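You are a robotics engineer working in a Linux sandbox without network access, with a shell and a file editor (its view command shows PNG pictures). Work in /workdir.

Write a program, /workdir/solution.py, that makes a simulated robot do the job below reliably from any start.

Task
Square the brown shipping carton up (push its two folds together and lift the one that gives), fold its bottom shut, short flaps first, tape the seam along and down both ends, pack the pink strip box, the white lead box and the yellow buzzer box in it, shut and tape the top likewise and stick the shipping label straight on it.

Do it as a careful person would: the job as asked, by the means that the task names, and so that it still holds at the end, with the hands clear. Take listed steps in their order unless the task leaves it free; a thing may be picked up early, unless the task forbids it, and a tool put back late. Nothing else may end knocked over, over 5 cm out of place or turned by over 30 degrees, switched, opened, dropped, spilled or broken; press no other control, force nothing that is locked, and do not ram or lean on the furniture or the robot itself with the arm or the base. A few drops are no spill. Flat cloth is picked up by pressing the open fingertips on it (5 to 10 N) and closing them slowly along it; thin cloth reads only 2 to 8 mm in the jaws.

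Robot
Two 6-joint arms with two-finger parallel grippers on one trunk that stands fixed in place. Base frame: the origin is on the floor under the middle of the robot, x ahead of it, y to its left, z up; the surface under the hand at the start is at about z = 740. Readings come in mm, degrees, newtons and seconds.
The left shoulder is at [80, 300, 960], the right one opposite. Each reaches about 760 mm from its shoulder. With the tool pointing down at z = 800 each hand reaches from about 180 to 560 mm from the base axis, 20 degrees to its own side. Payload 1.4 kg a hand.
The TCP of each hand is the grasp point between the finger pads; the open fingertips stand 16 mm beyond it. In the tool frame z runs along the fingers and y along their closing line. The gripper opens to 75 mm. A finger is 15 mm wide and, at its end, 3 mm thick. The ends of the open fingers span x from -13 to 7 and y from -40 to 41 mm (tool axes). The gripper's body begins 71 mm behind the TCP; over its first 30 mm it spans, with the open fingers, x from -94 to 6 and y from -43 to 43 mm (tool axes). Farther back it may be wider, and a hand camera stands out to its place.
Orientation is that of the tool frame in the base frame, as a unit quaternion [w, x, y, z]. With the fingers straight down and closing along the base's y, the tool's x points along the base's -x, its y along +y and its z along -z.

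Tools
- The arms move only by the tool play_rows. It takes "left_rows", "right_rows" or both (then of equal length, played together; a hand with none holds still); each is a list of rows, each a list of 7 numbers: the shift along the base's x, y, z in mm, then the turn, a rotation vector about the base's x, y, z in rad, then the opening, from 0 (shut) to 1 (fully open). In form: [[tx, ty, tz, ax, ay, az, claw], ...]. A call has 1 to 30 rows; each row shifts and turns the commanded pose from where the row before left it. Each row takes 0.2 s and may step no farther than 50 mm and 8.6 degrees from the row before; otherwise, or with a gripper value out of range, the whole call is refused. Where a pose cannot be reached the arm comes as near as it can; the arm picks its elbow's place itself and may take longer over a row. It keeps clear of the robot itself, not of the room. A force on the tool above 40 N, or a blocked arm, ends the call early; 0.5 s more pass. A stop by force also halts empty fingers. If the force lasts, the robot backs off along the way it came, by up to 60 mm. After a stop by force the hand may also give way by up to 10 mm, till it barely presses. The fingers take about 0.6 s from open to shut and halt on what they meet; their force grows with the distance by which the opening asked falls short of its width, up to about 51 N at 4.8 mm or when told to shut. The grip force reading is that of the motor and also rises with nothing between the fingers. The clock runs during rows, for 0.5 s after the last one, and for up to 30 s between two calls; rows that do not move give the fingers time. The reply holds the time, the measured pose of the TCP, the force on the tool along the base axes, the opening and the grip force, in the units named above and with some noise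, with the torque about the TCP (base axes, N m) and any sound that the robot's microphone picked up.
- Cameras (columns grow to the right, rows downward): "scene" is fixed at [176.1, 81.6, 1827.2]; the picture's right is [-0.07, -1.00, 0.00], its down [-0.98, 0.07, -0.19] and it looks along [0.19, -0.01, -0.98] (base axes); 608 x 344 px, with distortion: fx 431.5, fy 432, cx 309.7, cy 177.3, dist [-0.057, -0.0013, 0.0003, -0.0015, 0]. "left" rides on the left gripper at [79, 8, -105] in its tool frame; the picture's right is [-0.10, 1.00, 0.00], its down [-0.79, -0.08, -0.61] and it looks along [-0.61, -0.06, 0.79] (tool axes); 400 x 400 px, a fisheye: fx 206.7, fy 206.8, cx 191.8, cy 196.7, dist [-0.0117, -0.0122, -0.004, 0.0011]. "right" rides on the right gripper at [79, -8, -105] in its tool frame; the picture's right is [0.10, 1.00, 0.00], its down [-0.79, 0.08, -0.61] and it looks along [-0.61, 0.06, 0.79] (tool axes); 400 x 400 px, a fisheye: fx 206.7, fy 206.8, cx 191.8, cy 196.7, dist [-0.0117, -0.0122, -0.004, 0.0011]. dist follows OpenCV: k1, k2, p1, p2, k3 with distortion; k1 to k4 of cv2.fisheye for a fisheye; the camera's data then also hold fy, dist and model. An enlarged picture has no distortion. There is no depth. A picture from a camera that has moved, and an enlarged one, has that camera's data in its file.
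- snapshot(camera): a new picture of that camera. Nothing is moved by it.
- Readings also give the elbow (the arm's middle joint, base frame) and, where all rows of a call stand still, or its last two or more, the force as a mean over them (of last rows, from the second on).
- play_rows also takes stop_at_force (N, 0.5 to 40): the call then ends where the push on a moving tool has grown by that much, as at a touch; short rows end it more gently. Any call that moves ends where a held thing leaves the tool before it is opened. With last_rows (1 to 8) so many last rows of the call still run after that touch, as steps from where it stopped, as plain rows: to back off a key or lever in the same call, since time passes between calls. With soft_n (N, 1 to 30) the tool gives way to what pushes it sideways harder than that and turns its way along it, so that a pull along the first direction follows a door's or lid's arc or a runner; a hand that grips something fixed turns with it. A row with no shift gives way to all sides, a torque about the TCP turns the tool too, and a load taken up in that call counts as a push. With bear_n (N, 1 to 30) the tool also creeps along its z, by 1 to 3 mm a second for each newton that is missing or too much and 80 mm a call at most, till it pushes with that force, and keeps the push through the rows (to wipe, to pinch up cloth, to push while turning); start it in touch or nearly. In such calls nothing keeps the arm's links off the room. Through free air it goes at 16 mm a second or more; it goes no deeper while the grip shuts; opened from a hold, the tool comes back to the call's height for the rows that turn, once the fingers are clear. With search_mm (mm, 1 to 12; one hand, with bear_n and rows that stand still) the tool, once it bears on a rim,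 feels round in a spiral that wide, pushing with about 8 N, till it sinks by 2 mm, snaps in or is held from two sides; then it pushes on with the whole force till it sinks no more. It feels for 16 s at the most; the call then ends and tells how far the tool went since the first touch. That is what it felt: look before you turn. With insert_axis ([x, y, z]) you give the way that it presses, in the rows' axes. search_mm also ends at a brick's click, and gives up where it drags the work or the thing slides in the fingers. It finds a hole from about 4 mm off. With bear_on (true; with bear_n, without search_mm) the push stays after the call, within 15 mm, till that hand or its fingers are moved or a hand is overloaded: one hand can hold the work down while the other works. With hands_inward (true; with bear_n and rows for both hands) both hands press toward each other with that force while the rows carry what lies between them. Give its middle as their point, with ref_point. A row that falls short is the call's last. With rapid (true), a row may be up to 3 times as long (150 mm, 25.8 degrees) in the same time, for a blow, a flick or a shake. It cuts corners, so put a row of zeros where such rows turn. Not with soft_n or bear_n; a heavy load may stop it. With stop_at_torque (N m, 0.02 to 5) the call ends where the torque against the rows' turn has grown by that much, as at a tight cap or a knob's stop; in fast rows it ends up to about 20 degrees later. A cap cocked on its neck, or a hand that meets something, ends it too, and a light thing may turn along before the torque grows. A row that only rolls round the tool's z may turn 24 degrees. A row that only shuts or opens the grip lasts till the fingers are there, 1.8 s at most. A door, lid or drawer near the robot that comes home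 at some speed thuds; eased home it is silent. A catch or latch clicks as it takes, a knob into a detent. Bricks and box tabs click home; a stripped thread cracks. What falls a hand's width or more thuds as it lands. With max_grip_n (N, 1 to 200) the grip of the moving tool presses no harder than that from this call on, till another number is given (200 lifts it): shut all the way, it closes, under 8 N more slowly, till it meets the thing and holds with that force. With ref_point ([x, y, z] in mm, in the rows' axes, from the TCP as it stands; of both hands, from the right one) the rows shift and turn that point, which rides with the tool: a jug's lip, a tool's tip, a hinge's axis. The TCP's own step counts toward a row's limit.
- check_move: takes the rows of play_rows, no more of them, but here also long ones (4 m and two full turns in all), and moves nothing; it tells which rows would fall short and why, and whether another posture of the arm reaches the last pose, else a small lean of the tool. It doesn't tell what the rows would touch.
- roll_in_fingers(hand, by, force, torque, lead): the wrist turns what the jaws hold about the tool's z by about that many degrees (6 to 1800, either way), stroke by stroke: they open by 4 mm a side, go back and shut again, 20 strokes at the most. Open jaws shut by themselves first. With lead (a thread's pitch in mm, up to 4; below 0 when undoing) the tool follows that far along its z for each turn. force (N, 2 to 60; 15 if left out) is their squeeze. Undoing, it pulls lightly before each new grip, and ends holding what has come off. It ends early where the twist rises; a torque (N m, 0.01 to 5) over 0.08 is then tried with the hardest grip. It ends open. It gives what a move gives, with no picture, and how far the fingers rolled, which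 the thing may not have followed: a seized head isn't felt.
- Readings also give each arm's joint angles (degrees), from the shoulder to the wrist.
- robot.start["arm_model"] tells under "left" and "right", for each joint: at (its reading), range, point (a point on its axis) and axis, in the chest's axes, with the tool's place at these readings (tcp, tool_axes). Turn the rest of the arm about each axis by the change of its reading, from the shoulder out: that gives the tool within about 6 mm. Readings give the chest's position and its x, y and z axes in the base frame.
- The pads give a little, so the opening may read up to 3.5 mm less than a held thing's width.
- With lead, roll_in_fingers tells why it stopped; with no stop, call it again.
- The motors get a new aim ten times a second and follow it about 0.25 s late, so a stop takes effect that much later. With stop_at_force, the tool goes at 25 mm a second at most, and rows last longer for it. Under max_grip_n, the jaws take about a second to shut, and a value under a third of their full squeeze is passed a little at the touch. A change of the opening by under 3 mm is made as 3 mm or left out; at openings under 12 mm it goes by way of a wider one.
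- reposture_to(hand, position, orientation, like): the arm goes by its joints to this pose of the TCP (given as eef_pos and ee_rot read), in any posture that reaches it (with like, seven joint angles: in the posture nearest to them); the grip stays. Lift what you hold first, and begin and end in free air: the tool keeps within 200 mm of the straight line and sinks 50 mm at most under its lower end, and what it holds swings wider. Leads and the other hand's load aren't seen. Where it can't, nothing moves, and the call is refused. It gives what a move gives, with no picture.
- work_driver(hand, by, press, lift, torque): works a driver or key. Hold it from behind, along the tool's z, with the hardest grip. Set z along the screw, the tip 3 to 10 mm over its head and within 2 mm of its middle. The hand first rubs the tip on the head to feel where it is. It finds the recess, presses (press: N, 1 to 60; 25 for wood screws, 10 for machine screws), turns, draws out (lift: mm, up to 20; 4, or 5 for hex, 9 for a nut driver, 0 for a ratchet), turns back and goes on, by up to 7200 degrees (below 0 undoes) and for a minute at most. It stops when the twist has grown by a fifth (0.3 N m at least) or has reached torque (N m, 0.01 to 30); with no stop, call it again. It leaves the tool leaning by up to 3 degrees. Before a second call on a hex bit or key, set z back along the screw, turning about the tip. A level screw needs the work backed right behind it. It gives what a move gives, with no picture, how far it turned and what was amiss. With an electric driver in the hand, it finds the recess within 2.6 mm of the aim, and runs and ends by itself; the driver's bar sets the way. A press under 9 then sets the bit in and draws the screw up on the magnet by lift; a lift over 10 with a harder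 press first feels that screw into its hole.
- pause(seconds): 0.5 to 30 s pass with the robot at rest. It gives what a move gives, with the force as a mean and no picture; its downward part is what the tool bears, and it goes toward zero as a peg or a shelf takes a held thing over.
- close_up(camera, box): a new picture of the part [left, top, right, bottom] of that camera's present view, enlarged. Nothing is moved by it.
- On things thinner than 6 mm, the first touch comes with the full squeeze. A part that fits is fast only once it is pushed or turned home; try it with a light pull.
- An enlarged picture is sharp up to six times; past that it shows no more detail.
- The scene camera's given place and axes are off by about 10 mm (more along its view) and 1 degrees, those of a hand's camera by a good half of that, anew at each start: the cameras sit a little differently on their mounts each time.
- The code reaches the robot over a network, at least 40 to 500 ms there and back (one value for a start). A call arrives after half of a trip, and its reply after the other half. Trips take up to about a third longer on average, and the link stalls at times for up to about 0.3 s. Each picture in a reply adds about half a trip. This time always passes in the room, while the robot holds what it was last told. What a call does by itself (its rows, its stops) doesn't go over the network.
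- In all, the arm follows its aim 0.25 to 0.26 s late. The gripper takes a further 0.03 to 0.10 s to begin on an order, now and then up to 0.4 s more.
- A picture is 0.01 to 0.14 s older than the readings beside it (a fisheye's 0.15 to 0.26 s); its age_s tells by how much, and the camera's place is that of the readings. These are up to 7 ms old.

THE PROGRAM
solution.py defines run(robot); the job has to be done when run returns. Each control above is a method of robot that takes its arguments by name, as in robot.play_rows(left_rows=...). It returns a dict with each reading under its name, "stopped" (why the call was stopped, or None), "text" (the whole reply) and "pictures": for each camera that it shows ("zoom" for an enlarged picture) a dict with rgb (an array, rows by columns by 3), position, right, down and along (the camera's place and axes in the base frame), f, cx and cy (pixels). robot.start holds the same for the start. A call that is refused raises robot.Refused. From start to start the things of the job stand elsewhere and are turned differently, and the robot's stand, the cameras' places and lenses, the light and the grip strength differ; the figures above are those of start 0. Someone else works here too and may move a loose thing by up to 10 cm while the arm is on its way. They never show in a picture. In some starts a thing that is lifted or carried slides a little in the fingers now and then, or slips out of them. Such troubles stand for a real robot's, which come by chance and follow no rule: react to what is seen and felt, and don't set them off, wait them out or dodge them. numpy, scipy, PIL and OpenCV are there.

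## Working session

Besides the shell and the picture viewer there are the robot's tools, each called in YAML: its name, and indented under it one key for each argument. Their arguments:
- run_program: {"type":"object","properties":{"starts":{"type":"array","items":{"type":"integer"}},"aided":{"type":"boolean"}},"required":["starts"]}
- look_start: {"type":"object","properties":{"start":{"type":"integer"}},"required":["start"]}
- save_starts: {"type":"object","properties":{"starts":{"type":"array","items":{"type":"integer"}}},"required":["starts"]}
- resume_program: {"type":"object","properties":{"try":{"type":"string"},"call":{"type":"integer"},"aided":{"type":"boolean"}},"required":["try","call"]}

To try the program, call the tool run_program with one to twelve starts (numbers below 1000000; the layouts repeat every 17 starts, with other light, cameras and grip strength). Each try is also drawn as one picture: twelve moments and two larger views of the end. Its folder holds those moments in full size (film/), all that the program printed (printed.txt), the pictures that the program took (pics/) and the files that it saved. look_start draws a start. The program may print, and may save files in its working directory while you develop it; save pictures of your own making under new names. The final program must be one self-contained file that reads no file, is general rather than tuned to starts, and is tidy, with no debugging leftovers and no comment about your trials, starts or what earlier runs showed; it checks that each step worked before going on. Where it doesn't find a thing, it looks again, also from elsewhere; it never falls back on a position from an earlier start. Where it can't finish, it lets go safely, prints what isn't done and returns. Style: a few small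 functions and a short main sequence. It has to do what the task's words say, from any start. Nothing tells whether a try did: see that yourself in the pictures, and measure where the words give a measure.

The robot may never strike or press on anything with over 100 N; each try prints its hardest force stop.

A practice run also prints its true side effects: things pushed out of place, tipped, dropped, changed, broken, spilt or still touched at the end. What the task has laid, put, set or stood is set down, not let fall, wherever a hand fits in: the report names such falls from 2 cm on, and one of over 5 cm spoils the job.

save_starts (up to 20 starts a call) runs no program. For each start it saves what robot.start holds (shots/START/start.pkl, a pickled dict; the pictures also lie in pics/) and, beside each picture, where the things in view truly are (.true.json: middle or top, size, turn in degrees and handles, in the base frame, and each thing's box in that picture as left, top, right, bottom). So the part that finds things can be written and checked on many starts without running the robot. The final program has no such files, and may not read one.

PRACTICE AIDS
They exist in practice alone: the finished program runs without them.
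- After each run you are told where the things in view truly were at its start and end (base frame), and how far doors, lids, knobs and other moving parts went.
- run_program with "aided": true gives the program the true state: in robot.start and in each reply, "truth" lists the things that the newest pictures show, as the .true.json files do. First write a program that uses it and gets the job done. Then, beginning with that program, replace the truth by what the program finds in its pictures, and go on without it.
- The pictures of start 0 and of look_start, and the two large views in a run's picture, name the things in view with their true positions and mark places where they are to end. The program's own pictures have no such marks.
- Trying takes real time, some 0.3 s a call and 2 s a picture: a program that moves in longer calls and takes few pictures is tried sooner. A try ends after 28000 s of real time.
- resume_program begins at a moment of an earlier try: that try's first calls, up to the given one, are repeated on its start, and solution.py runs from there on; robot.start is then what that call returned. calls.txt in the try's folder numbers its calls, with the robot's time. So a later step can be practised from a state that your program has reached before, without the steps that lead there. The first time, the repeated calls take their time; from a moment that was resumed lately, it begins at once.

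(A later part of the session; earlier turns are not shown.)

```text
truly, parts that move: brown shipping carton left bottom flap turns from 90 (shut) to 0 (open) degrees: 0 at the start, 0 to 125.7 on the way, 89.6 at the end; brown shipping carton front bottom flap turns from 90 (shut) to 0 (open) degrees: 0 at the start, -0.9 to 90.3 on the way, 90 at the end; brown shipping carton left wall turns from 90 (shut) to 0 (open) degrees: 2 at the start, 2 to 122.4 on the way, 88.8 at the end; brown shipping carton back bottom flap turns from 90 (shut) to 0 (open) degrees: 0 at the start, -6.9 to 90.3 on the way, 88.5 at the end; brown shipping carton back wall turns from 90 (shut) to 0 (open) degrees: 178 at the start, 57.6 to 178 on the way, 91.2 at the end; brown shipping carton right bottom flap turns from 90 (shut) to 0 (open) degrees: -0 at the start, -0 to 122.8 on the way, 89.6 at the end; brown shipping carton left top flap turns from 90 (shut) to 0 (open) degrees: 0 at the start, 0 to 133.3 on the way, 89.9 at the end; brown shipping carton front top flap turns from 90 (shut) to 0 (open) degrees: 0 at the start, -6.9 to 90.3 on the way, 90.1 at the end

start 30: the program ran to its end; ended at 1798 s after 1036 calls; force stops 0; side effects: none; picture: runs/119_start30/film.png
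truly, at the start (base frame, mm): brown shipping carton middle [261.0, -80.0, 742.0], turned -80.0 degrees; pink strip box middle [332.0, 186.0, 758.0], turned 36.0 degrees; brown shipping carton inside top [217.0, -88.0, 818.0], turned -80.0 degrees; white lead box middle [229.0, 336.0, 759.0], turned 129.0 degrees; yellow buzzer box middle [455.0, 149.0, 757.0], turned -12.0 degrees; shipping label middle [543.0, -408.0, 815.0], turned -66.0 degrees; brown shipping carton left top flap middle [338.0, -30.0, 748.0], turned to 0.0 degrees (shut 90.0, open 0.0); brown shipping carton left wall middle [254.0, -46.0, 748.0], turned to 2.0 degrees (shut 90.0, open 0.0); brown shipping carton back wall middle [287.0, -228.0, 751.0], turned to 178.0 degrees (shut 90.0, open 0.0); brown shipping carton back top flap middle [375.0, -212.0, 751.0], turned to 0.0 degrees (shut 90.0, open 0.0); brown shipping carton front top flap middle [348.0, -64.0, 742.0], turned to 0.0 degrees (shut 90.0, open 0.0); brown shipping carton back bottom flap middle [200.0, -243.0, 751.0], turned to 0.0 degrees (shut 90.0, open 0.0); brown shipping carton front bottom flap middle [173.0, -96.0, 742.0], turned to 0.0 degrees (shut 90.0, open 0.0); brown shipping carton left bottom flap middle [171.0, -61.0, 748.0], turned to 0.0 degrees (shut 90.0, open 0.0); red tape gun middle [323.0, -478.0, 769.0], turned 3.0 degrees; leaflet middle [682.0, -29.0, 873.0], turned -90.0 degrees
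truly, at the end (base frame, mm): brown shipping carton middle [498.0, 18.0, 792.0], turned -87.0 degrees; shipping label middle [382.0, 13.0, 846.0], turned 2.0 degrees; red tape gun middle [322.0, -478.0, 769.0], turned 2.0 degrees; brown shipping carton left top flap middle [419.0, 85.0, 839.0], turned to 89.8 degrees (shut 90.0, open 0.0); brown shipping carton left wall middle [415.0, 123.0, 792.0], turned to 87.5 degrees (shut 90.0, open 0.0); brown shipping carton right top flap middle [423.0, -62.0, 839.0], turned to 89.8 degrees (shut 90.0, open 0.0); brown shipping carton right wall middle [427.0, -100.0, 792.0], turned to 87.5 degrees (shut 90.0, open 0.0); label feeder middle [567.0, -397.0, 777.0], turned -66.0 degrees; brown shipping carton back top flap middle [383.0, 6.0, 843.0], turned to 90.1 degrees (shut 90.0, open 0.0); brown shipping carton front top flap middle [460.0, 16.0, 843.0], turned to 90.1 degrees (shut 90.0, open 0.0); brown shipping carton back wall middle [345.0, 4.0, 792.0], turned to 92.5 degrees (shut 90.0, open 0.0)
truly, parts that move: brown shipping carton left top flap turns from 90 (shut) to 0 (open) degrees: 0 at the start, -0.3 to 123 on the way, 89.8 at the end; brown shipping carton left wall turns from 90 (shut) to 0 (open) degrees: 2 at the start, 2 to 122.9 on the way, 87.5 at the end; brown shipping carton back wall turns from 90 (shut) to 0 (open) degrees: 178 at the start, 57.1 to 178 on the way, 92.5 at the end; brown shipping carton back top flap turns from 90 (shut) to 0 (open) degrees: 0 at the start, -1.5 to 90.3 on the way, 90.1 at the end; brown shipping carton front top flap turns from 90 (shut) to 0 (open) degrees: 0 at the start, -7.1 to 90.3 on the way, 90.1 at the end; brown shipping carton back bottom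 flap turns from 90 (shut) to 0 (open) degrees: 0 at the start, -7 to 90.3 on the way, 90 at the end; brown shipping carton front bottom flap turns from 90 (shut) to 0 (open) degrees: 0 at the start, -1.4 to 90.3 on the way, 90 at the end; brown shipping carton left bottom flap turns from 90 (shut) to 0 (open) degrees: 0 at the start, 0 to 118 on the way, 89.7 at the end

start 32: the program ran to its end; ended at 1738 s after 1411 calls; force stops 0; side effects: none; picture: runs/119_start32/film.png
truly, at the start (base frame, mm): pink strip box middle [366.0, 252.0, 758.0], turned 144.0 degrees; brown shipping carton inside top [311.0, 31.0, 818.0], turned -122.0 degrees; white lead box middle [220.0, 367.0, 759.0], turned -120.0 degrees; yellow buzzer box middle [423.0, 382.0, 757.0], turned 95.0 degrees; shipping label middle [460.0, -293.0, 815.0], turned -90.0 degrees; brown shipping carton back wall middle [271.0, -120.0, 751.0], turned to 178.0 degrees (shut 90.0, open 0.0); brown shipping carton back bottom flap middle [195.0, -73.0, 751.0], turned to 0.0 degrees (shut 90.0, open 0.0); brown shipping carton left bottom flap middle [295.0, 82.0, 748.0], turned to 0.0 degrees (shut 90.0, open 0.0); brown shipping carton front bottom flap middle [273.0, 54.0, 742.0], turned to 0.0 degrees (shut 90.0, open 0.0); brown shipping carton back top flap middle [346.0, -166.0, 751.0], turned to 0.0 degrees (shut 90.0, open 0.0); brown shipping carton left wall middle [367.0, 38.0, 748.0], turned to 2.0 degrees (shut 90.0, open 0.0); brown shipping carton front top flap middle [425.0, -39.0, 742.0], turned to 0.0 degrees (shut 90.0, open 0.0); brown shipping carton left top flap middle [440.0, -7.0, 748.0], turned to 0.0 degrees (shut 90.0, open 0.0); label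 feeder middle [486.0, -293.0, 777.0], turned -90.0 degrees; red tape gun middle [344.0, -436.0, 769.0], turned -2.0 degrees
truly, at the end (base frame, mm): brown shipping carton middle [495.0, 1.0, 792.0], turned -97.0 degrees; shipping label middle [377.0, 7.0, 845.0], turned -3.0 degrees; red tape gun middle [344.0, -437.0, 769.0], turned -3.0 degrees; label feeder middle [487.0, -293.0, 777.0], turned -90.0 degrees; brown shipping carton left top flap middle [429.0, 81.0, 839.0], turned to 89.8 degrees (shut 90.0, open 0.0); brown shipping carton left wall middle [432.0, 119.0, 792.0], turned to 87.4 degrees (shut 90.0, open 0.0); brown shipping carton right top flap middle [407.0, -65.0, 839.0], turned to 89.8 degrees (shut 90.0, open 0.0); brown shipping carton right wall middle [404.0, -103.0, 792.0], turned to 87.4 degrees (shut 90.0, open 0.0); brown shipping carton back top flap middle [379.0, 9.0, 843.0], turned to 90.1 degrees (shut 90.0, open 0.0); brown shipping carton back wall middle [341.0, 14.0, 792.0], turned to 92.6 degrees (shut 90.0, open 0.0); brown shipping carton front top flap middle [457.0, 6.0, 843.0], turned to 90.1 degrees (shut 90.0, open 0.0)
truly, parts that move: brown shipping carton back wall turns from 90 (shut) to 0 (open) degrees: 178 at the start, 55.9 to 178 on the way, 92.6 at the end; brown shipping carton back bottom flap turns from 90 (shut) to 0 (open) degrees: 0 at the start, -2.9 to 90.3 on the way, 90 at the end; brown shipping carton left bottom flap turns from 90 (shut) to 0 (open) degrees: 0 at the start, 0 to 123.4 on the way, 89.7 at the end; brown shipping carton front bottom flap turns from 90 (shut) to 0 (open) degrees: 0 at the start, -1.6 to 90.3 on the way, 90 at the end; brown shipping carton back top flap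 turns from 90 (shut) to 0 (open) degrees: 0 at the start, -2.9 to 90.3 on the way, 90.1 at the end; brown shipping carton left wall turns from 90 (shut) to 0 (open) degrees: 2 at the start, 2 to 124.1 on the way, 87.4 at the end; brown shipping carton front top flap turns from 90 (shut) to 0 (open) degrees: 0 at the start, -7.1 to 90.3 on the way, 90.1 at the end; brown shipping carton left top flap turns from 90 (shut) to 0 (open) degrees: 0 at the start, -3.2 to 123.2 on the way, 89.8 at the end

start 33: the program ran to its end; ended at 1219 s after 1049 calls; force stops 1, the hardest at 40 N; side effects: none; picture: runs/119_start33/film.png
truly, at the start (base frame, mm): pink strip box middle [240.0, 113.0, 758.0], turned -9.0 degrees; brown shipping carton inside top [403.0, -188.0, 818.0], turned -177.0 degrees; white lead box middle [399.0, 237.0, 759.0], turned 1.0 degrees; yellow buzzer box middle [512.0, 153.0, 757.0], turned 44.0 degrees; shipping label middle [455.0, -450.0, 815.0], turned -90.0 degrees; brown shipping carton back wall middle [255.0, -240.0, 751.0], turned to 178.0 degrees (shut 90.0, open 0.0); brown shipping carton back top flap middle [259.0, -329.0, 751.0], turned to 0.0 degrees (shut 90.0, open 0.0); brown shipping carton back bottom flap middle [251.0, -151.0, 751.0], turned to 0.0 degrees (shut 90.0, open 0.0); brown shipping carton front top flap middle [409.0, -322.0, 742.0], turned to 0.0 degrees (shut 90.0, open 0.0); brown shipping carton left wall middle [440.0, -231.0, 748.0], turned to 2.0 degrees (shut 90.0, open 0.0); brown shipping carton left top flap middle [444.0, -316.0, 748.0], turned to 0.0 degrees (shut 90.0, open 0.0); brown shipping carton front bottom flap middle [401.0, -144.0, 742.0], turned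 to 0.0 degrees (shut 90.0, open 0.0); brown shipping carton left bottom flap middle [436.0, -147.0, 748.0], turned to 0.0 degrees (shut 90.0, open 0.0); label feeder middle [481.0, -450.0, 777.0], turned -90.0 degrees; red tape gun middle [344.0, -576.0, 769.0], turned 10.0 degrees; leaflet middle [669.0, -130.0, 873.0], turned -90.0 degrees
truly, at the end (base frame, mm): brown shipping carton middle [489.0, -1.0, 792.0], turned -90.0 degrees; shipping label middle [377.0, -7.0, 846.0], turned -2.0 degrees; label feeder middle [481.0, -450.0, 777.0], turned -90.0 degrees; brown shipping carton left top flap middle [413.0, 69.0, 839.0], turned to 89.9 degrees (shut 90.0, open 0.0); red tape gun middle [344.0, -576.0, 769.0], turned 9.0 degrees; brown shipping carton left wall middle [411.0, 107.0, 792.0], turned to 87.5 degrees (shut 90.0, open 0.0); brown shipping carton right top flap middle [411.0, -78.0, 839.0], turned to 89.9 degrees (shut 90.0, open 0.0); brown shipping carton right wall middle [413.0, -116.0, 792.0], turned to 87.5 degrees (shut 90.0, open 0.0); brown shipping carton back top flap middle [374.0, -8.0, 843.0], turned to 90.1 degrees (shut 90.0, open 0.0); brown shipping carton front top flap middle [451.0, -1.0, 843.0], turned to 90.2 degrees (shut 90.0, open 0.0); brown shipping carton back wall middle [336.0, -8.0, 792.0], turned to 92.5 degrees (shut 90.0, open 0.0)
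truly, parts that move: brown shipping carton back wall turns from 90 (shut) to 0 (open) degrees: 178 at the start, 57.7 to 178 on the way, 92.5 at the end; brown shipping carton back top flap turns from 90 (shut) to 0 (open) degrees: 0 at the start, -1.5 to 90.3 on the way, 90.1 at the end; brown shipping carton back bottom flap turns from 90 (shut) to 0 (open) degrees: 0 at the start, -6.9 to 90.3 on the way, 90 at the end; brown shipping carton front top flap turns from 90 (shut) to 0 (open) degrees: 0 at the start, -7 to 90.3 on the way, 90.2 at the end; brown shipping carton left wall turns from 90 (shut) to 0 (open) degrees: 2 at the start, 2 to 122.3 on the way, 87.5 at the end; brown shipping carton left top flap turns from 90 (shut) to 0 (open) degrees: 0 at the start, -0.1 to 127 on the way, 89.9 at the end; brown shipping carton front bottom flap turns from 90 (shut) to 0 (open) degrees: 0 at the start, -1.4 to 90.3 on the way, 90 at the end; brown shipping carton left bottom flap turns from 90 (shut) to 0 (open) degrees: 0 at the start, 0 to 124.1 on the way, 89.7 at the end
```

```bash
cd /workdir && ls runs | tail -15 && for d in runs/119_*; do echo "#### $d"; grep -n "MISHAP\|FAILED\|CRASH\|DONE\|STOP\|ANCHOR\|UNREACH\|TIGHT\|short by" $d/log.txt | cut -c1-200 | head -40; done
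```

```text
117_start5
117_start9
118_start9
119_start17
119_start18
119_start19
119_start20
119_start21
119_start23
119_start24
119_start25
119_start26
119_start30
119_start32
119_start33
#### runs/119_start17
53:    short by -2
59:    short by -2
107:UNREACHABLE left [452.8 -64.2 953. ] (array([-28.9,  70. ,  13.8,  78.2, -52.9,   7.8]), np.float64(-2.925954439978364))
120:UNREACHABLE right [ 407.  -169.5  875. ] (array([  -4.9,   23.7,  137.4,   -2.5,   81.9, -126.3]), np.float64(-8.255298492178156))
121:MISHAP the right hand cannot reach its place call 473
134:UNREACHABLE right [ 405.5 -167.9  875. ] (array([  -4.6,   23.4,  138.4,   -5.1,   81.8, -124.4]), np.float64(-6.358003614973441))
135:MISHAP the right hand cannot reach its place call 496
148:UNREACHABLE right [ 406.3 -167.4  875. ] (array([  -4.5,   23.7,  137.7,   -3.5,   81.8, -125.5]), np.float64(-7.4660682373020535))
149:MISHAP the right hand cannot reach its place call 519
162:UNREACHABLE right [ 406.2 -167.4  875. ] (array([  -4.5,   23.6,  138. ,   -4.2,   81.8, -124.9]), np.float64(-6.917740610669185))
163:MISHAP the right hand cannot reach its place call 542
164:FAILED the right hand cannot reach its place call 550
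#### runs/119_start18
61:    short by 24
65:    short by 23
68:MISHAP a short flap did not fold call 271
69:UNREACHABLE left [ 390.3  176.1 1076.5] (array([ -7.7,  15.7,  67.5,  90.9, -41.7,  80.8]), np.float64(-2.908280866987454))
70:UNREACHABLE left [ 385.8  193.7 1074.7] (array([ -6.2,  13.1,  70.4,  88.9, -38.5,  74.5]), np.float64(-0.8961223829195717))
87:    short by 24
91:    short by 21
94:MISHAP a short flap did not fold call 352
95:UNREACHABLE left [ 385.4  162.1 1074.4] (array([-10.3,  14.3,  69.7,  88. , -41.3,  77.3]), np.float64(0.03690014334924285))
96:UNREACHABLE left [ 382.1  180.8 1072.7] (array([ -8.6,  11.9,  72.4,  86.2, -38.1,  71.4]), np.float64(1.8049663195745183))
113:    short by 10
117:    short by 10
120:MISHAP a short flap did not fold call 426
121:UNREACHABLE right [ 450.8 -140.6 1050.4] (array([ 12. ,  31.9,  50.1,  90.1,  40.3, -76.9]), np.float64(-2.0883199085291153))
122:UNREACHABLE right [ 444.9 -162.7 1054.6] (array([ 10.1,  28. ,  54.3,  88.2,  37.2, -71. ]), np.float64(-0.16019321017583366))
134:UNREACHABLE right [ 461.3 -153.  1024.9] (array([  9.6,  45.4,  33.6, 106.9,  41.7, -98.8]), np.float64(-18.943335973350713))
135:MISHAP the right hand cannot reach its place call 447
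136:FAILED the right hand cannot reach its place call 455
#### runs/119_start19
19:UNREACHABLE left [583.1 305.7 828.2] (array([  1.4,  77.4,  13.8,  80.2,   5. , -30. ]), np.float64(-2.7360619034965357))
20:STOP stopped in row 3 (left hand): the force on the tool passed its limit at 40 N (the readings are from after the stop); the commanded pose is now the measured one [] []
101:    short by -5
105:    short by -16
111:    short by -1
120:MISHAP the far long flap did not fold call 476
121:STOP stopped in row 3 (left hand): the held thing left the tool; the commanded pose is now the measured one [] []
122:UNREACHABLE right [ 348.2  -71.7 1109. ] (array([ 30.7,  17. ,  55.9,  89.1,  29.4, -57. ]), np.float64(-1.0782287120632361))
123:UNREACHABLE right [ 354.9  -95.7 1107.2] (array([ 27.5,  14.4,  59.6,  87.3,  27.2, -52.8]), np.float64(0.7289312325935953))
169:UNREACHABLE right [ 545.6 -547.8  884. ] (array([-35.9,  73.5,  13.8,  89.7,  14.7, 101.6]), np.float64(-4.71058443181054))
183:STOP  [('right', '17', '34.0')] []
184:STOP  [('right', '1', '11.0')] []
185:STOP  [('right', '1', '11.0')] []
186:STOP  [('right', '1', '27.0')] []
187:STOP  [('right', '1', '18.0')] []
188:STOP  [('right', '1', '19.0')] []
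189:STOP  [('right', '1', '11.0')] []
190:STOP  [('right', '1', '21.0')] []
191:STOP  [('right', '1', '17.0')] []
192:STOP  [('right', '1', '11.0')] []
193:STOP  [('right', '1', '27.0')] []
194:STOP  [('right', '1', '15.0')] []
195:STOP  [('right', '1', '17.0')] []
196:STOP  [('right', '1', '29.0')] []
197:STOP  [('right', '1', '21.0')] []
198:STOP  [('right', '1', '17.0')] []
199:STOP  [('right', '1', '10.0')] []
200:STOP  [('right', '1', '20.0')] []
201:STOP  [('right', '1', '18.0')] []
202:STOP  [('right', '1', '11.0')] []
203:STOP  [('right', '1', '21.0')] []
204:STOP  [('right', '1', '18.0')] []
205:STOP  [('right', '1', '14.0')] []
206:STOP  [('right', '1', '23.0')] []
207:STOP  [('right', '1', '18.0')] []
208:STOP  [('right', '1', '12.0')] []
209:STOP  [('right', '1', '24.0')] []
210:STOP  [('right', '1', '18.0')] []
211:STOP  [('right', '1', '19.0')] []
212:STOP  [('right', '1', '11.0')] []
#### runs/119_start20
65:    short by 19
69:    short by 9
75:    short by -2
184:    short by 1
189:UNREACHABLE left [468.3 256.8 911.9] (array([ 13.3,  46.6,  71.9,  91. , -65.7, 119.7]), np.float64(-2.9975516017073147))
191:UNREACHABLE left [468.7 246.3 909.5] (array([ 11.9,  45.6,  74. ,  87.3, -66.3, 116.9]), np.float64(0.6536179729719152))
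229:UNREACHABLE left [490.8  -7.9 875.9] (array([-21.7,  78.6,  13.8,  79.6, -54.6,  20.2]), np.float64(-4.953921622412529))
230:UNREACHABLE left [476.6 -60.7 869.7] (array([-27.4,  79.5,  13.8,  71. , -53.4,  10.7]), np.float64(-3.2134283771476664))
236:UNREACHABLE left [479.8 -57.6 878. ] (array([-26.9,  78.6,  13.8,  72.5, -53.5,  11.4]), np.float64(-6.1509900433675675))
268:DONE t1249
#### runs/119_start21
69:    short by -2
75:    short by -0
188:    short by 3
213:STOP stopped in row 9 (right hand): the held thing left the tool; the commanded pose is now the measured one [] []
265:DONE t1621
#### runs/119_start23
35:STOP stopped in row 7 (left hand): the held thing left the tool; the commanded pose is now the measured one [] ['left']
36:MISHAP something slipped out of the fingers call 150
80:    short by 20
84:    short by 21
87:MISHAP a short flap did not fold call 307
88:UNREACHABLE left [ 388.3  149.5 1077.6] (array([-12.6,  13.7,  70. ,  84.5, -40.3,  72.5]), np.float64(3.519654114225574))
105:    short by 18
109:    short by 19
112:MISHAP a short flap did not fold call 389
113:UNREACHABLE right [ 456.6 -144.5 1048. ] (array([ 11. ,  34. ,  47.3,  91.6,  40.9, -77.1]), np.float64(-3.582888829183844))
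125:UNREACHABLE right [ 458.5 -162.9 1024.9] (array([  8.2,  33.7,  53.4,  90.8,  42. , -86.8]), np.float64(-2.7539602121013758))
131:    short by 9
135:    short by 7
138:MISHAP a short flap did not fold call 466
139:UNREACHABLE right [ 456.4 -171.2 1051.3] (array([  7.2,  36.4,  42.5,  99.6,  41.8, -87.8]), np.float64(-11.649819634189924))
151:UNREACHABLE right [ 446.1 -235.7 1024.9] (array([  -2. ,   33.1,   54.6,  100.4,   41.4, -102.1]), np.float64(-12.400100587870568))
152:MISHAP the right hand cannot reach its place call 485
153:UNREACHABLE left [ 284.2  347.  1136.9] (array([ 11.5, -14.3,  80.5,  85.7,   0.7,  -0.7]), np.float64(2.2587768132079873))
154:FAILED the right hand cannot reach its place call 493
#### runs/119_start24
73:    short by -0
79:    short by -1
179:STOP stopped in row 3 (left hand): the held thing left the tool; the commanded pose is now the measured one [] ['left']
180:MISHAP something slipped out of the fingers call 675
202:    short by 2
227:STOP stopped in row 10 (right hand): the held thing left the tool; the commanded pose is now the measured one [] []
278:DONE t1633
#### runs/119_start25
69:    short by 0
75:    short by -3
117:UNREACHABLE left [465.5  -9.3 950.9] (array([-22.9,  70. ,  13.8,  87.9, -54.6,  19.8]), np.float64(-5.000630380651507))
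118:UNREACHABLE left [450.3 -61.9 944.7] (array([-28.8,  70.9,  13.8,  79.1, -53.3,  10. ]), np.float64(-2.29927236311487))
125:UNREACHABLE left [453.6 -58.9 953. ] (array([-28.4,  70.1,  13.8,  80.5, -53.4,  10.8]), np.float64(-6.125940924039465))
186:    short by 5
211:STOP stopped in row 11 (right hand): the held thing left the tool; the commanded pose is now the measured one [] []
230:UNREACHABLE left [478.2 -14.8 875.9] (array([-23. ,  78.6,  13.8,  81.5, -54.8,  22.4]), np.float64(-4.283179148928908))
236:UNREACHABLE left [464.9 -63.9 878. ] (array([-28.3,  78.5,  13.8,  74.2, -53.9,  13.5]), np.float64(-4.4439333404351595))
268:DONE t1193
#### runs/119_start26
2:STOP stopped in row 11 (right hand): the arm was blocked; the commanded pose is now the measured one [] []
3:STOP stopped in row 11 (right hand): the arm was blocked; the commanded pose is now the measured one [] []
63:    short by 23
67:    short by -0
73:    short by -0
111:STOP  [('right', '4', '7.0')] []
112:STOP  [('right', '1', '13.0')] []
113:STOP  [('right', '1', '19.0')] []
114:STOP  [('right', '1', '25.0')] []
115:STOP  [('right', '1', '31.0')] []
117:STOP  [('right', '1', '27.0')] []
118:STOP stopped in row 3 (right hand): the arm was blocked (forearm on the robot's body); the commanded pose is now the measured one [] []
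123:ANCHOR right False [-0.4  0.3 -1.   0.1  5.2  0.3] time: 820.5
190:    short by 3
213:STOP  [('right', '7', '17.0')] []
214:STOP  [('right', '1', '14.0')] []
215:STOP  [('right', '1', '14.0')] []
216:STOP  [('right', '1', '15.0')] []
218:STOP  [('right', '1', '20.0')] []
219:STOP  [('right', '1', '31.0')] []
220:STOP  [('right', '1', '30.0')] []
221:STOP  [('right', '1', '30.0')] []
222:STOP  [('right', '1', '30.0')] []
223:STOP  [('right', '1', '37.0')] []
224:STOP  [('right', '1', '25.0')] []
225:STOP  [('right', '1', '25.0')] []
226:STOP  [('right', '1', '25.0')] []
227:STOP  [('right', '1', '25.0')] []
228:STOP  [('right', '1', '24.0')] []
229:STOP  [('right', '1', '24.0')] []
230:STOP  [('right', '1', '24.0')] []
231:STOP  [('right', '1', '25.0')] []
232:STOP  [('right', '1', '24.0')] []
233:STOP  [('right', '1', '24.0')] []
234:STOP  [('right', '1', '24.0')] []
235:STOP  [('right', '1', '24.0')] []
236:STOP  [('right', '1', '24.0')] []
237:STOP  [('right', '1', '24.0')] []
238:STOP  [('right', '1', '24.0')] []
239:STOP  [('right', '1', '24.0')] []
#### runs/119_start30
69:    short by 20
73:    short by 7
79:    short by -3
189:    short by -1
269:DONE t1798
#### runs/119_start32
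35:STOP  [('right', '3', '10.0')] []
36:STOP  [('right', '1', '8.0')] []
37:STOP  [('right', '1', '7.0')] []
38:STOP  [('right', '1', '3.0')] []
39:STOP  [('right', '1', '6.0')] []
40:STOP  [('right', '1', '8.0')] []
41:STOP  [('right', '1', '9.0')] []
42:STOP  [('right', '1', '12.0')] []
43:STOP  [('right', '1', '14.0')] []
44:STOP  [('right', '1', '14.0')] []
45:STOP  [('right', '1', '14.0')] []
46:STOP  [('right', '1', '15.0')] []
47:STOP  [('right', '1', '20.0')] []
48:STOP  [('right', '1', '23.0')] []
49:STOP  [('right', '1', '28.0')] []
52:STOP  [('right', '1', '37.0')] []
53:STOP  [('right', '1', '15.0')] []
54:STOP  [('right', '1', '36.0')] []
55:STOP  [('right', '1', '24.0')] []
56:STOP  [('right', '1', '25.0')] []
57:STOP  [('right', '1', '23.0')] []
58:STOP  [('right', '1', '23.0')] []
59:STOP  [('right', '1', '24.0')] []
60:STOP  [('right', '1', '23.0')] []
61:STOP  [('right', '1', '24.0')] []
77:ANCHOR right False [ 0.4  0.9  0.4 -0.8 -0.4  0.5] time: 274.9
85:STOP  [('right', '3', '8.0')] []
86:STOP  [('right', '1', '6.0')] []
87:STOP  [('right', '1', '8.0')] []
88:STOP  [('right', '1', '10.0')] []
89:STOP  [('right', '1', '11.0')] []
90:STOP  [('right', '1', '12.0')] []
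91:STOP  [('right', '1', '14.0')] []
92:STOP  [('right', '1', '16.0')] []
93:STOP  [('right', '1', '16.0')] []
94:STOP  [('right', '1', '17.0')] []
95:STOP  [('right', '1', '22.0')] []
96:STOP  [('right', '1', '29.0')] []
97:STOP  [('right', '1', '37.0')] []
100:STOP  [('right', '1', '41.0')] []
#### runs/119_start33
51:STOP stopped in row 5 (right hand): the force on the tool passed its limit at 40 N (the readings are from after the stop); the commanded pose is now the measured one [] []
78:    short by 3
84:    short by 4
128:STOP  [('right', '4', '8.0')] []
129:STOP  [('right', '1', '14.0')] []
130:STOP  [('right', '1', '21.0')] []
132:STOP  [('right', '1', '17.0')] []
137:ANCHOR right False [-0.3 -0.4  0.2  0.4  4.5 -0.1] time: 620.7
160:UNREACHABLE right [ 419.8 -155.3  935.7] (array([ -0.9,  40.6,  82.6,  84.8,  75.6, -93.2]), np.float64(3.1836338311671852))
205:    short by 2
245:STOP  [('right', '4', '3.0')] []
246:STOP  [('right', '1', '10.0')] []
247:STOP  [('right', '1', '18.0')] []
249:STOP  [('right', '1', '7.0')] []
253:ANCHOR right False [-0.2 -0.9  0.5 -0.5  5.   0.8] time: 1075.7
291:DONE t1219
```

```bash
cd /workdir && wc -l fin/*.py && cat fin/fold.py
```

```text
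   108 fin/cal.py
    46 fin/cam.py
    76 fin/carton.py
   117 fin/dev.py
   316 fin/fold.py
   213 fin/handle.py
   123 fin/hands.py
   278 fin/job.py
   136 fin/kin.py
    49 fin/mask.py
    71 fin/plan.py
   259 fin/rig.py
   126 fin/see.py
    90 fin/things.py
   115 fin/track.py
   225 fin/world.py
    22 fin/x1.py
  2370 total
from handle import *

BOTTOM_UP, UPRIGHT = TABLE + 178, TABLE + 103


def lip_hover(S):
    return lip_tool(S, 8, -28) @ pose((16, 0, -12))


def squaring_poses(S):
    carton = Carton(S, walls=2)
    folds, square = fold_tools(under(carton), 0, (10, 14)), carton.changed(walls=87).S @ pose(-50 * X)
    return {'left': [folds['left'], lip_hover(square), lip_hover(square @ pose(-18 * X)), lip_tool(square, 22)], 'right': [folds['right']]}


def pressing_tools(F, spots, up=0):
    """Both hands on their spots on the flat carton whose middle is F."""
    places = {hand: apply(F, spot + up * Z) for hand, spot in spots.items()}
    return {hand: natural(hand, p, np.interp(np.linalg.norm(p - arm_base(hand)), (480, 600), (5, 24))) for hand, p in places.items()}


def draw_flat(rig):
    """Press on the flat carton with both hands and draw it to where it can be squared up."""
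    S, will_do = site(rig, flat_carton(seam_frame(400, -35, TABLE, 5)), squaring_poses, (0, 7, -7, 14))
    goal = S @ inv(FLAT_OPENING)
    for _ in range(6):
        T, rise = flat_middle(rig.carton), 150 * np.sin(np.radians(rig.carton.angles['walls']))
        if will_do(T @ FLAT_OPENING):
            return
        far, angle = gap(T, goal)
        step = blend(T, goal, min(1, 45 / max(angle, 1)))
        across = turn(Z, azimuth_of(step[:3, :3] @ T[0, :3]) / -2) @ Y
        outward = np.clip(295 - T[0, 3] + 95 * abs(across[0]), 0, 60)
        spots = {hand: apply(inv(T), T[:3, 3] + SIDE[hand] * 95 * across + outward * X) + 4.5 * Z for hand in SIDE}
        reach(rig, lambda S: pressing_tools(flat_middle(rig.carton), spots, 50 + rise), 0, 'walls')
        T = flat_middle(rig.carton)
        rig.move(pressing_tools(T, spots, 10))
        rig.settle(*SIDE)
        rig.move(pressing_tools(T, spots), push=dict.fromkeys(SIDE, -6 * Z), speed=15)
        note_carton(rig, flat_carton(step))
        for s in np.r_[np.linspace(0.15, 1, 3 + int(far / 50)), 1]:
            goals = pressing_tools(pose(blend(T, step, s)[:3, 3], blend(T, step, s * s)[:3, :3]), spots)
            ahead = {hand: (apply(P, TIP) - apply(rig.arms[hand].at(), TIP)) * (1, 1, 0) for hand, P in goals.items()}
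            pushes = {hand: 3.5 * way / max(8, np.linalg.norm(way)) - 6 * Z for hand, way in ahead.items()}
            rig.firm({hand: [P] for hand, P in goals.items()}, pushes, dict.fromkeys(SIDE, Z), speed=60)
        status(rig, 'drawn')  #D
        rig.relax(*SIDE)
        rig.move({hand: arm.at() for hand, arm in rig.arms.items()}, push=dict.fromkeys(SIDE, NONE))
        lift(rig, *SIDE, by=(50 + rise) * Z)
        see_carton(rig, 'walls')
    raise Failed('the flat carton could not be drawn into place')


def span(rig):
    return np.linalg.norm(np.subtract(*(apply(arm.at(), TIP) for arm in rig.arms.values())))


def push_folds(rig, effort):
    """Stand a left finger behind one fold, push the other against it and lift that one as it gives."""
    start = rig.carton.angles['walls'] * (rig.carton.angles['walls'] > 6)
    reach(rig, lambda S: fold_tools(under(rig.carton), start, (12, 14), 50), {'left': 0, 'right': 0.16}, 'walls')
    F, u = under(rig.carton), rig.carton.S[:3, 0]

    def push_to(angle, force):
        rig.move(fold_tools(F, angle), push={'left': force * u - 5 * Z, 'right': -force * turn(F[:3, 1], -0.33 * angle) @ u}, speed=40)
    rig.move(fold_tools(F, start, (7, 11), 14), speed=70)
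    rig.settle(*SIDE)
    rig.move(fold_tools(F, start, (6, 10), 1.5), push={'left': -4 * Z, 'right': -1.5 * Z * (start == 0)}, speed=10)
    F = shifted(F, u * (apply(inv(F) @ rig.arms['left'].at(), TIP)[0] + 115))
    rig.move(fold_tools(F, start, (0, -4)), push={'left': 3 * u - 5 * Z, 'right': -4 * u - Z}, speed=25)
    status(rig, 'touch')  #D
    flat = span(rig)
    for angle, force in ((1, effort), (7, effort), (12, effort - 2), (18, 13), (25, 10), (45, 7), (70, 5), (86, 4)):
        if angle > start:
            push_to(angle, force)
            log('    span', angle, '%.0f' % (flat - span(rig)))  #D
        if angle == 45 and start == 0 and flat - span(rig) < 12:
            push_to(20, 3)
            push_to(4, 1)
            break
    status(rig, 'squared')  #D
    rig.move({'left': rig.arms['left'].aim, 'right': shifted(rig.arms['right'].aim, -3 * Z)}, push={'left': -2 * Z, 'right': -0.5 * u - 6 * Z})
    rig.move({'left': shifted(rig.arms['left'].aim, -45 * u)}, push={'left': -Z}, speed=50)
    status(rig, 'left off')  #D
    lift(rig, 'left', by=-15 * u + 70 * Z)
    see_carton(rig, 'walls', walls=86 if angle > 45 else 2)


def square_up(rig):
    """Square the lying carton; the right hand ends holding its walls upright."""
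    for effort in (20, 24, 27, 27):
        draw_flat(rig)
        push_folds(rig, effort)
        if rig.carton.angles['walls'] > 70:
            return
        lift(rig, 'right', by=30 * rig.carton.S[:3, 0] + 50 * Z)
        see_carton(rig, 'walls')
    raise Failed('the carton did not square up')


def caught_flap(rig, hand):
    """Whether the shut jaws have the card between them; from then on its loss is noticed."""
    arm = rig.arms[hand]
    status(rig, 'flap', [hand])  #D
    arm.least_width = 1.0 * (arm.claw == 0 and 1.5 < arm.width < 6)
    return arm.least_width > 0


def stand_up(rig, goal, along, leaving={}):
    """Take the lying carton by a place along its upper flap and stand it on the goal, while the other hand may leave it."""
    left = rig.arms['left']
    reach(rig, lambda S: {'left': lip_hover(far_wall_frame(rig.carton) @ pose(along * X))}, 0.8, *(['walls'] if leaving else []))
    check(rig.carton.angles['walls'] > 60, 'the carton has fallen flat again')
    S = far_wall_frame(rig.carton) @ pose(along * X)
    pivot = apply(S, (0, -79, -103 if rig.carton.angles['other'] else -178))

    def tilted(angle, off):
        edge = apply(S, (0, 77, 77))
        return shifted(lip_tool(S, off), apply(about(pivot, S[:3, 0], -angle), edge) - edge)
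    rig.move({'left': [shifted(lip_tool(S, 10, 0), -12 * S[:3, 0]), lip_tool(S, 22)]}, speed=50)
    rig.settle('left')
    rig.move({'left': tilted(1, 11)}, {'left': 26 / 75}, speed=60)
    rig.move({'left': [tilted(8, 6), tilted(16, 2), tilted(24, 0)], **leaving}, {'left': 0}, dict.fromkeys(leaving, NONE), speed=160)
    check(caught_flap(rig, 'left'), 'the flap was not caught')
    note_carton(rig, by_far_wall(goal, **{**rig.carton.angles, **({'walls': 40} if leaving else {})}))
    if leaving:
        rig.move({'right': shifted(rig.arms['right'].aim, 90 * S[:3, 0] + 40 * S[:3, 2] - 20 * Z), 'left': shifted(left.aim, 25 * Z)})
    first, last = left.aim, hang_tool(goal @ pose(along * X))
    rig.move({'left': [shifted(blend(first, last, s), (46 * np.sin(np.pi * s) + 24 * s) * Z) for s in np.linspace(0, 1, 7)[1:]]})
    rig.settle('left')
    rig.grip({'left': 0}, max_grip_n=3)
    rig.move({'left': last}, speed=25)
    rig.settle('left', tries=2)
    rig.grip({'left': 0}, max_grip_n=200)
    status(rig, 'stood', ['left'])  #D


def erect(rig):
    """Square the flat carton and stand it on its top flaps."""
    if rig.carton.lies():
        clear_site(rig)
        square_up(rig)
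        goal = site(rig, Carton(seam_frame(385, -40, BOTTOM_UP)), lambda S: {'left': [hang_tool(S @ pose(-50 * X)), flap_tool(S, 69)], 'right': [end_tool(S, 'right', (70, 81, 97), 42)]})[0]
        holding, u = rig.arms['right'].aim, rig.carton.S[:3, 0]
        stand_up(rig, goal, -50, {'right': [shifted(holding, 30 * u + 40 * Z), shifted(holding, 70 * u + 50 * Z)]})
        see_carton(rig, 'walls')


def overbend(rig):
    """Hand the standing carton to the right hand, and bend its corners past square so that they stay open."""
    left, right = rig.arms['left'], rig.arms['right']
    reach(rig, lambda S: {'right': end_tool(far_wall_frame(rig.carton), 'right', (70, 81, 97), 42)}, 0.5, 'walls')
    S = far_wall_frame(rig.carton)
    rig.move({'right': end_tool(S, 'right', (40, 81, 46), 42)}, speed=60)
    rig.settle('right')
    rig.move({'right': end_tool(S, 'right', (40, 77, 46), 42)}, {'right': 0}, rest=3)
    check(caught_flap(rig, 'right'), 'the carton was not handed over')
    if left.least_width:
        rig.grip({'left': 40 / 75})
        rig.move({'left': [shifted(left.aim, S[:3, :3] @ by) for by in ((-35, 0, 40), (-80, -15, 55), (-130, -40, 55))], 'right': right.aim}, push={'left': NONE, 'right': -2 * Z})
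    see_carton(rig, 'walls')
    S, walls = far_wall_frame(rig.carton), rig.carton.angles['walls']
    rig.travel('left', wall_tool(S, walls, 60, 40), 1)
    rig.move({'left': wall_tool(S, walls, 35), 'right': right.aim}, push={'right': -2 * Z})
    rig.settle('left')
    rig.move({'left': [wall_tool(S, angle) for angle in np.linspace(walls, 126, 12)]}, push={'left': 3 * S[:3, 0]}, speed=60)
    rig.move({'left': end_tool(S, 'left', (185, -28, 10), 48)}, push={'left': NONE}, speed=70)
    note_carton(rig, by_far_wall(S, walls=80))
    see_carton(rig, 'walls')
    check(rig.carton.angles['walls'] > 72, 'the carton does not stay square')


def fold_short_flaps(rig, *hands):
    """Each hand pushes the short flap at its end in and down into the opening; tells whether they stay there."""
    reach(rig, lambda S: {hand: shifted(short_tool(far_wall_frame(rig.carton), hand, 0), 12 * Z) for hand in hands}, 0, 'walls', *hands)
    S = far_wall_frame(rig.carton)
    way = {hand: [short_tool(S, hand, k) for k in range(7)] for hand in hands}
    push = {hand: [S[:3, :3] @ turn(Y, SIDE[hand] * a) @ (SIDE[hand] * f, 0, 0) for f, a in ((4, 0), (5, 10), (4, 35), (3, 65), (3, 90), (3, 105))] for hand in hands}
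    rig.move({hand: way[hand][0] for hand in hands})
    rig.settle(*hands)
    rig.move({hand: way[hand][1:4] for hand in hands}, push={hand: push[hand][:3] for hand in hands}, speed=22)
    short_by = max(-SIDE[hand] * apply(inv(S) @ rig.arms[hand].at(), TIP)[0] for hand in hands) - 70
    log('    short by %.0f' % short_by)  #D
    if short_by < 26:
        rig.move({hand: way[hand][4:] for hand in hands}, push={hand: push[hand][3:] for hand in hands}, speed=30)
        status(rig, 'short', hands)  #D
    away = ((75, 0, 25), (150, 10, 70)) if short_by < 26 else ((150, 30, 60),)
    rig.move({hand: [end_tool(S, hand, p, 42) for p in away] for hand in hands}, push=dict.fromkeys(hands, NONE), speed=70)
    note_carton(rig, Carton(S, **{**rig.carton.angles, 'walls': 90, **dict.fromkeys(hands, 62)}))
    see_carton(rig, 'walls', *hands)
    return min(rig.carton.angles[hand] for hand in hands) > 42


def take_far_flap(rig):
    """Take the far flap with the left hand, leaning it out a little unless it is folded already."""
    for _ in range(3):
        if rig.arms['left'].least_width:
            return
        angle = rig.carton.angles['far'] if rig.carton.angles['far'] > 18 else -2
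        S = reach(rig, lambda S: {'left': flap_tool(S, angle, 66, 140)}, 0.75, 'far')
        rig.move({'left': flap_tool(S, angle)}, speed=60)
        rig.settle('left')
        rig.grip({'left': 0})
        if not caught_flap(rig, 'left'):
            rig.move({'left': flap_tool(S, angle, 66, 140)}, {'left': 0.75})
    check(rig.arms['left'].least_width, 'the long flap was not caught')


def fold_bottom_short_flaps(rig):
    """One hand holds the carton by its far flap while the other folds the short flap at its end."""
    if rig.carton.angles['left'] < 42:
        overbend(rig)
        check(any(fold_short_flaps(rig, 'left') for _ in range(2)), 'a short flap did not fold')
    take_far_flap(rig)
    if rig.arms['right'].least_width:
        rig.grip({'right': 0.8})
        rig.move({'right': [end_tool(rig.carton.S, 'right', p, 42) for p in ((70, 77, 80), (120, 68, 92), (160, 45, 85))]}, push={'right': NONE})
    for _ in range(3):
        if fold_short_flaps(rig, 'right'):
            return
        rig.move({'left': about(apply(rig.carton.S, (0, 77, 0)), rig.carton.S[:3, 0], -5) @ rig.arms['left'].aim}, push={'left': -3 * Z})
    raise Failed('a short flap did not fold')


def fold_top_short_flaps(rig):
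    check(any(fold_short_flaps(rig, *SIDE) for _ in range(2)), 'a short flap did not fold')


def long_flap_poses(S):
    return {'left': [flap_tool(S, 0, 70, 155), flap_tool(S, 69), flap_tool(S, 66, 62, 150)],
            'right': [bridge_tool(S, (-52, -44, 2)), near_tool(S, -14, 60)]}


def fold_far_flap(rig):
    """Fold the far flap, which is in the left hand, while the right one keeps the short flaps down."""
    left, S = rig.arms['left'], rig.carton.S
    goal, will_do = site(rig, Carton(seam_frame(405, -55, S[2, 3]), **rig.carton.angles), long_flap_poses, (0, -5, -10))
    if not will_do(S):
        held = inv(S) @ left.aim
        note_carton(rig, Carton(goal, **rig.carton.angles))
        rig.firm({'left': [blend(S, goal, s) @ held for s in (0.3, 0.6, 1, 1)]}, speed=60)
        rig.relax('left')
        S = see_carton(rig)
    if rig.carton.angles['far'] < 30:
        S = reach(rig, lambda S: {'right': bridge_tool(S, (20, -34, 100))}, 0)
        rig.move({'right': bridge_tool(S, (-50, -44, 55)), 'left': flap_tool(S)})
        rig.settle('right')
        rig.move({'right': bridge_tool(S, (-52, -44, 2))}, push={'right': -4 * Z}, speed=40)
        rig.move({'left': [flap_tool(S, angle) for angle in (14, 27, 40)]}, push={'left': NONE}, spin=14)
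        rig.move({'right': [bridge_tool(S, (-40, -44, 40)), bridge_tool(S, (20, -44, 100))]}, push={'right': NONE})
    rig.move({'left': [flap_tool(S, angle) for angle in (52, 62, 69)]}, spin=14)
    status(rig, 'far', ['left'])  #D
    note_carton(rig, rig.carton.changed(far=68, left=89, right=89))


def push_near_flap(rig):
    """Push the near flap round its crease, as hard as it needs, while the left hand holds against it."""
    left, right = rig.arms['left'], rig.arms['right']
    S = reach(rig, lambda S: {'right': shifted(near_tool(S, -14, 60), 40 * Z)}, 1, 'far', 'near')
    check(rig.carton.angles['far'] > 45, 'the far long flap did not fold')
    rig.move({'right': near_tool(S, -14, 60)})
    rig.settle('right')
    rig.move({'right': near_tool(S, 0, 60)}, speed=40)
    held, angle, force = inv(left.at()) @ S, 0, 6
    left.point = apply(held, (-20, 25, 19))
    for _ in range(14):
        across, down = force * np.cos(np.radians(angle)), force * np.sin(np.radians(angle)) + 1.5
        rig.move({'right': near_tool(S, angle + 8, 60), 'left': left.aim}, push={'right': across * S[:3, 1] - down * Z, 'left': (2 - across) * S[:3, 1]}, speed=40)
        tip = apply(inv(left.at() @ held) @ right.at(), TIP) + 39 * Y
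        reached = np.degrees(np.arctan2(tip[1] + 5, tip[2]))
        log('    near', '%.0f %.0f' % (reached, force), tip)  #D
        angle, force = max(angle, reached), np.clip(force + 0.25 * (angle + 7 - reached), 4, 12)
        if angle > 46:
            break
    rig.move({'left': left.aim, 'right': near_tool(S, 62, 52)}, push={'left': NONE, 'right': 2 * S[:3, 1] - 8 * Z}, speed=40)
    left.point = TIP
    check(angle > 33, 'the near long flap did not fold')
    return see_carton(rig, 'far', near=65)


def fold_long_flaps(rig):
    """Fold the far flap over the short ones, push the near one after it and crease both."""
    if min(rig.carton.angles['near'], rig.carton.angles['far']) < 30:
        take_far_flap(rig)
        fold_far_flap(rig)
        S = push_near_flap(rig)
        rig.grip({'left': 16 / 75})
        rig.move({'left': [flap_tool(S, 68, 58, 112), flap_tool(S, 66, 62, 150)]}, speed=40)
        rig.move({'right': end_tool(S, 'right', (-10, 0, 3), 34)}, {'right': 40 / 75}, {'right': -14 * Z}, speed=30, rest=3)
        rig.move({'right': [end_tool(S, 'right', p, 34) for p in ((0, 0, 40), (40, 0, 85))]}, push={'right': NONE})
        see_carton(rig, 'far', 'near', near=46, far=46)
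        check(min(rig.carton.angles['near'], rig.carton.angles['far']) > 30, 'the long flaps did not fold')


def slide_carton(rig, goal, will_do):
    """Take the standing carton between the open jaws by two opposite edges and slide it to the goal."""
    def corners(S, out=0, up=0):
        return {hand: shifted(corner_tool(S, hand, out), up * Z) for hand in SIDE}

    def squeeze(S):
        return {hand: SIDE[hand] * 6 * S[:3, :3] @ unit((114, -79, 0)) for hand in SIDE}
    for _ in range(4):
        if will_do(rig.carton.S):
            return
        S = reach(rig, lambda S: corners(S, 42, 15), 0.75)
        rig.move(corners(S, 16))
        rig.settle(*SIDE)
        rig.move(corners(S), push=squeeze(S), speed=30)
        way = [blend(S, goal, s) for s in np.linspace(0, 1, 7)[1:]]
        note_carton(rig, Carton(goal, **rig.carton.angles))
        rig.move({hand: [corners(G)[hand] for G in way] for hand in SIDE}, push={hand: [squeeze(G)[hand] for G in way] for hand in SIDE}, speed=60)
        rig.settle(*SIDE, within=3, tries=2)
        status(rig, 'slid')  #D
        rig.move({hand: [corners(goal, 16)[hand], corners(goal, 42, 15)[hand]] for hand in SIDE}, push=dict.fromkeys(SIDE, NONE), speed=60)
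        see_carton(rig)
    check((gap(rig.carton.S, goal) < vec(35, 10)).all(), 'the carton could not be slid into place')
```

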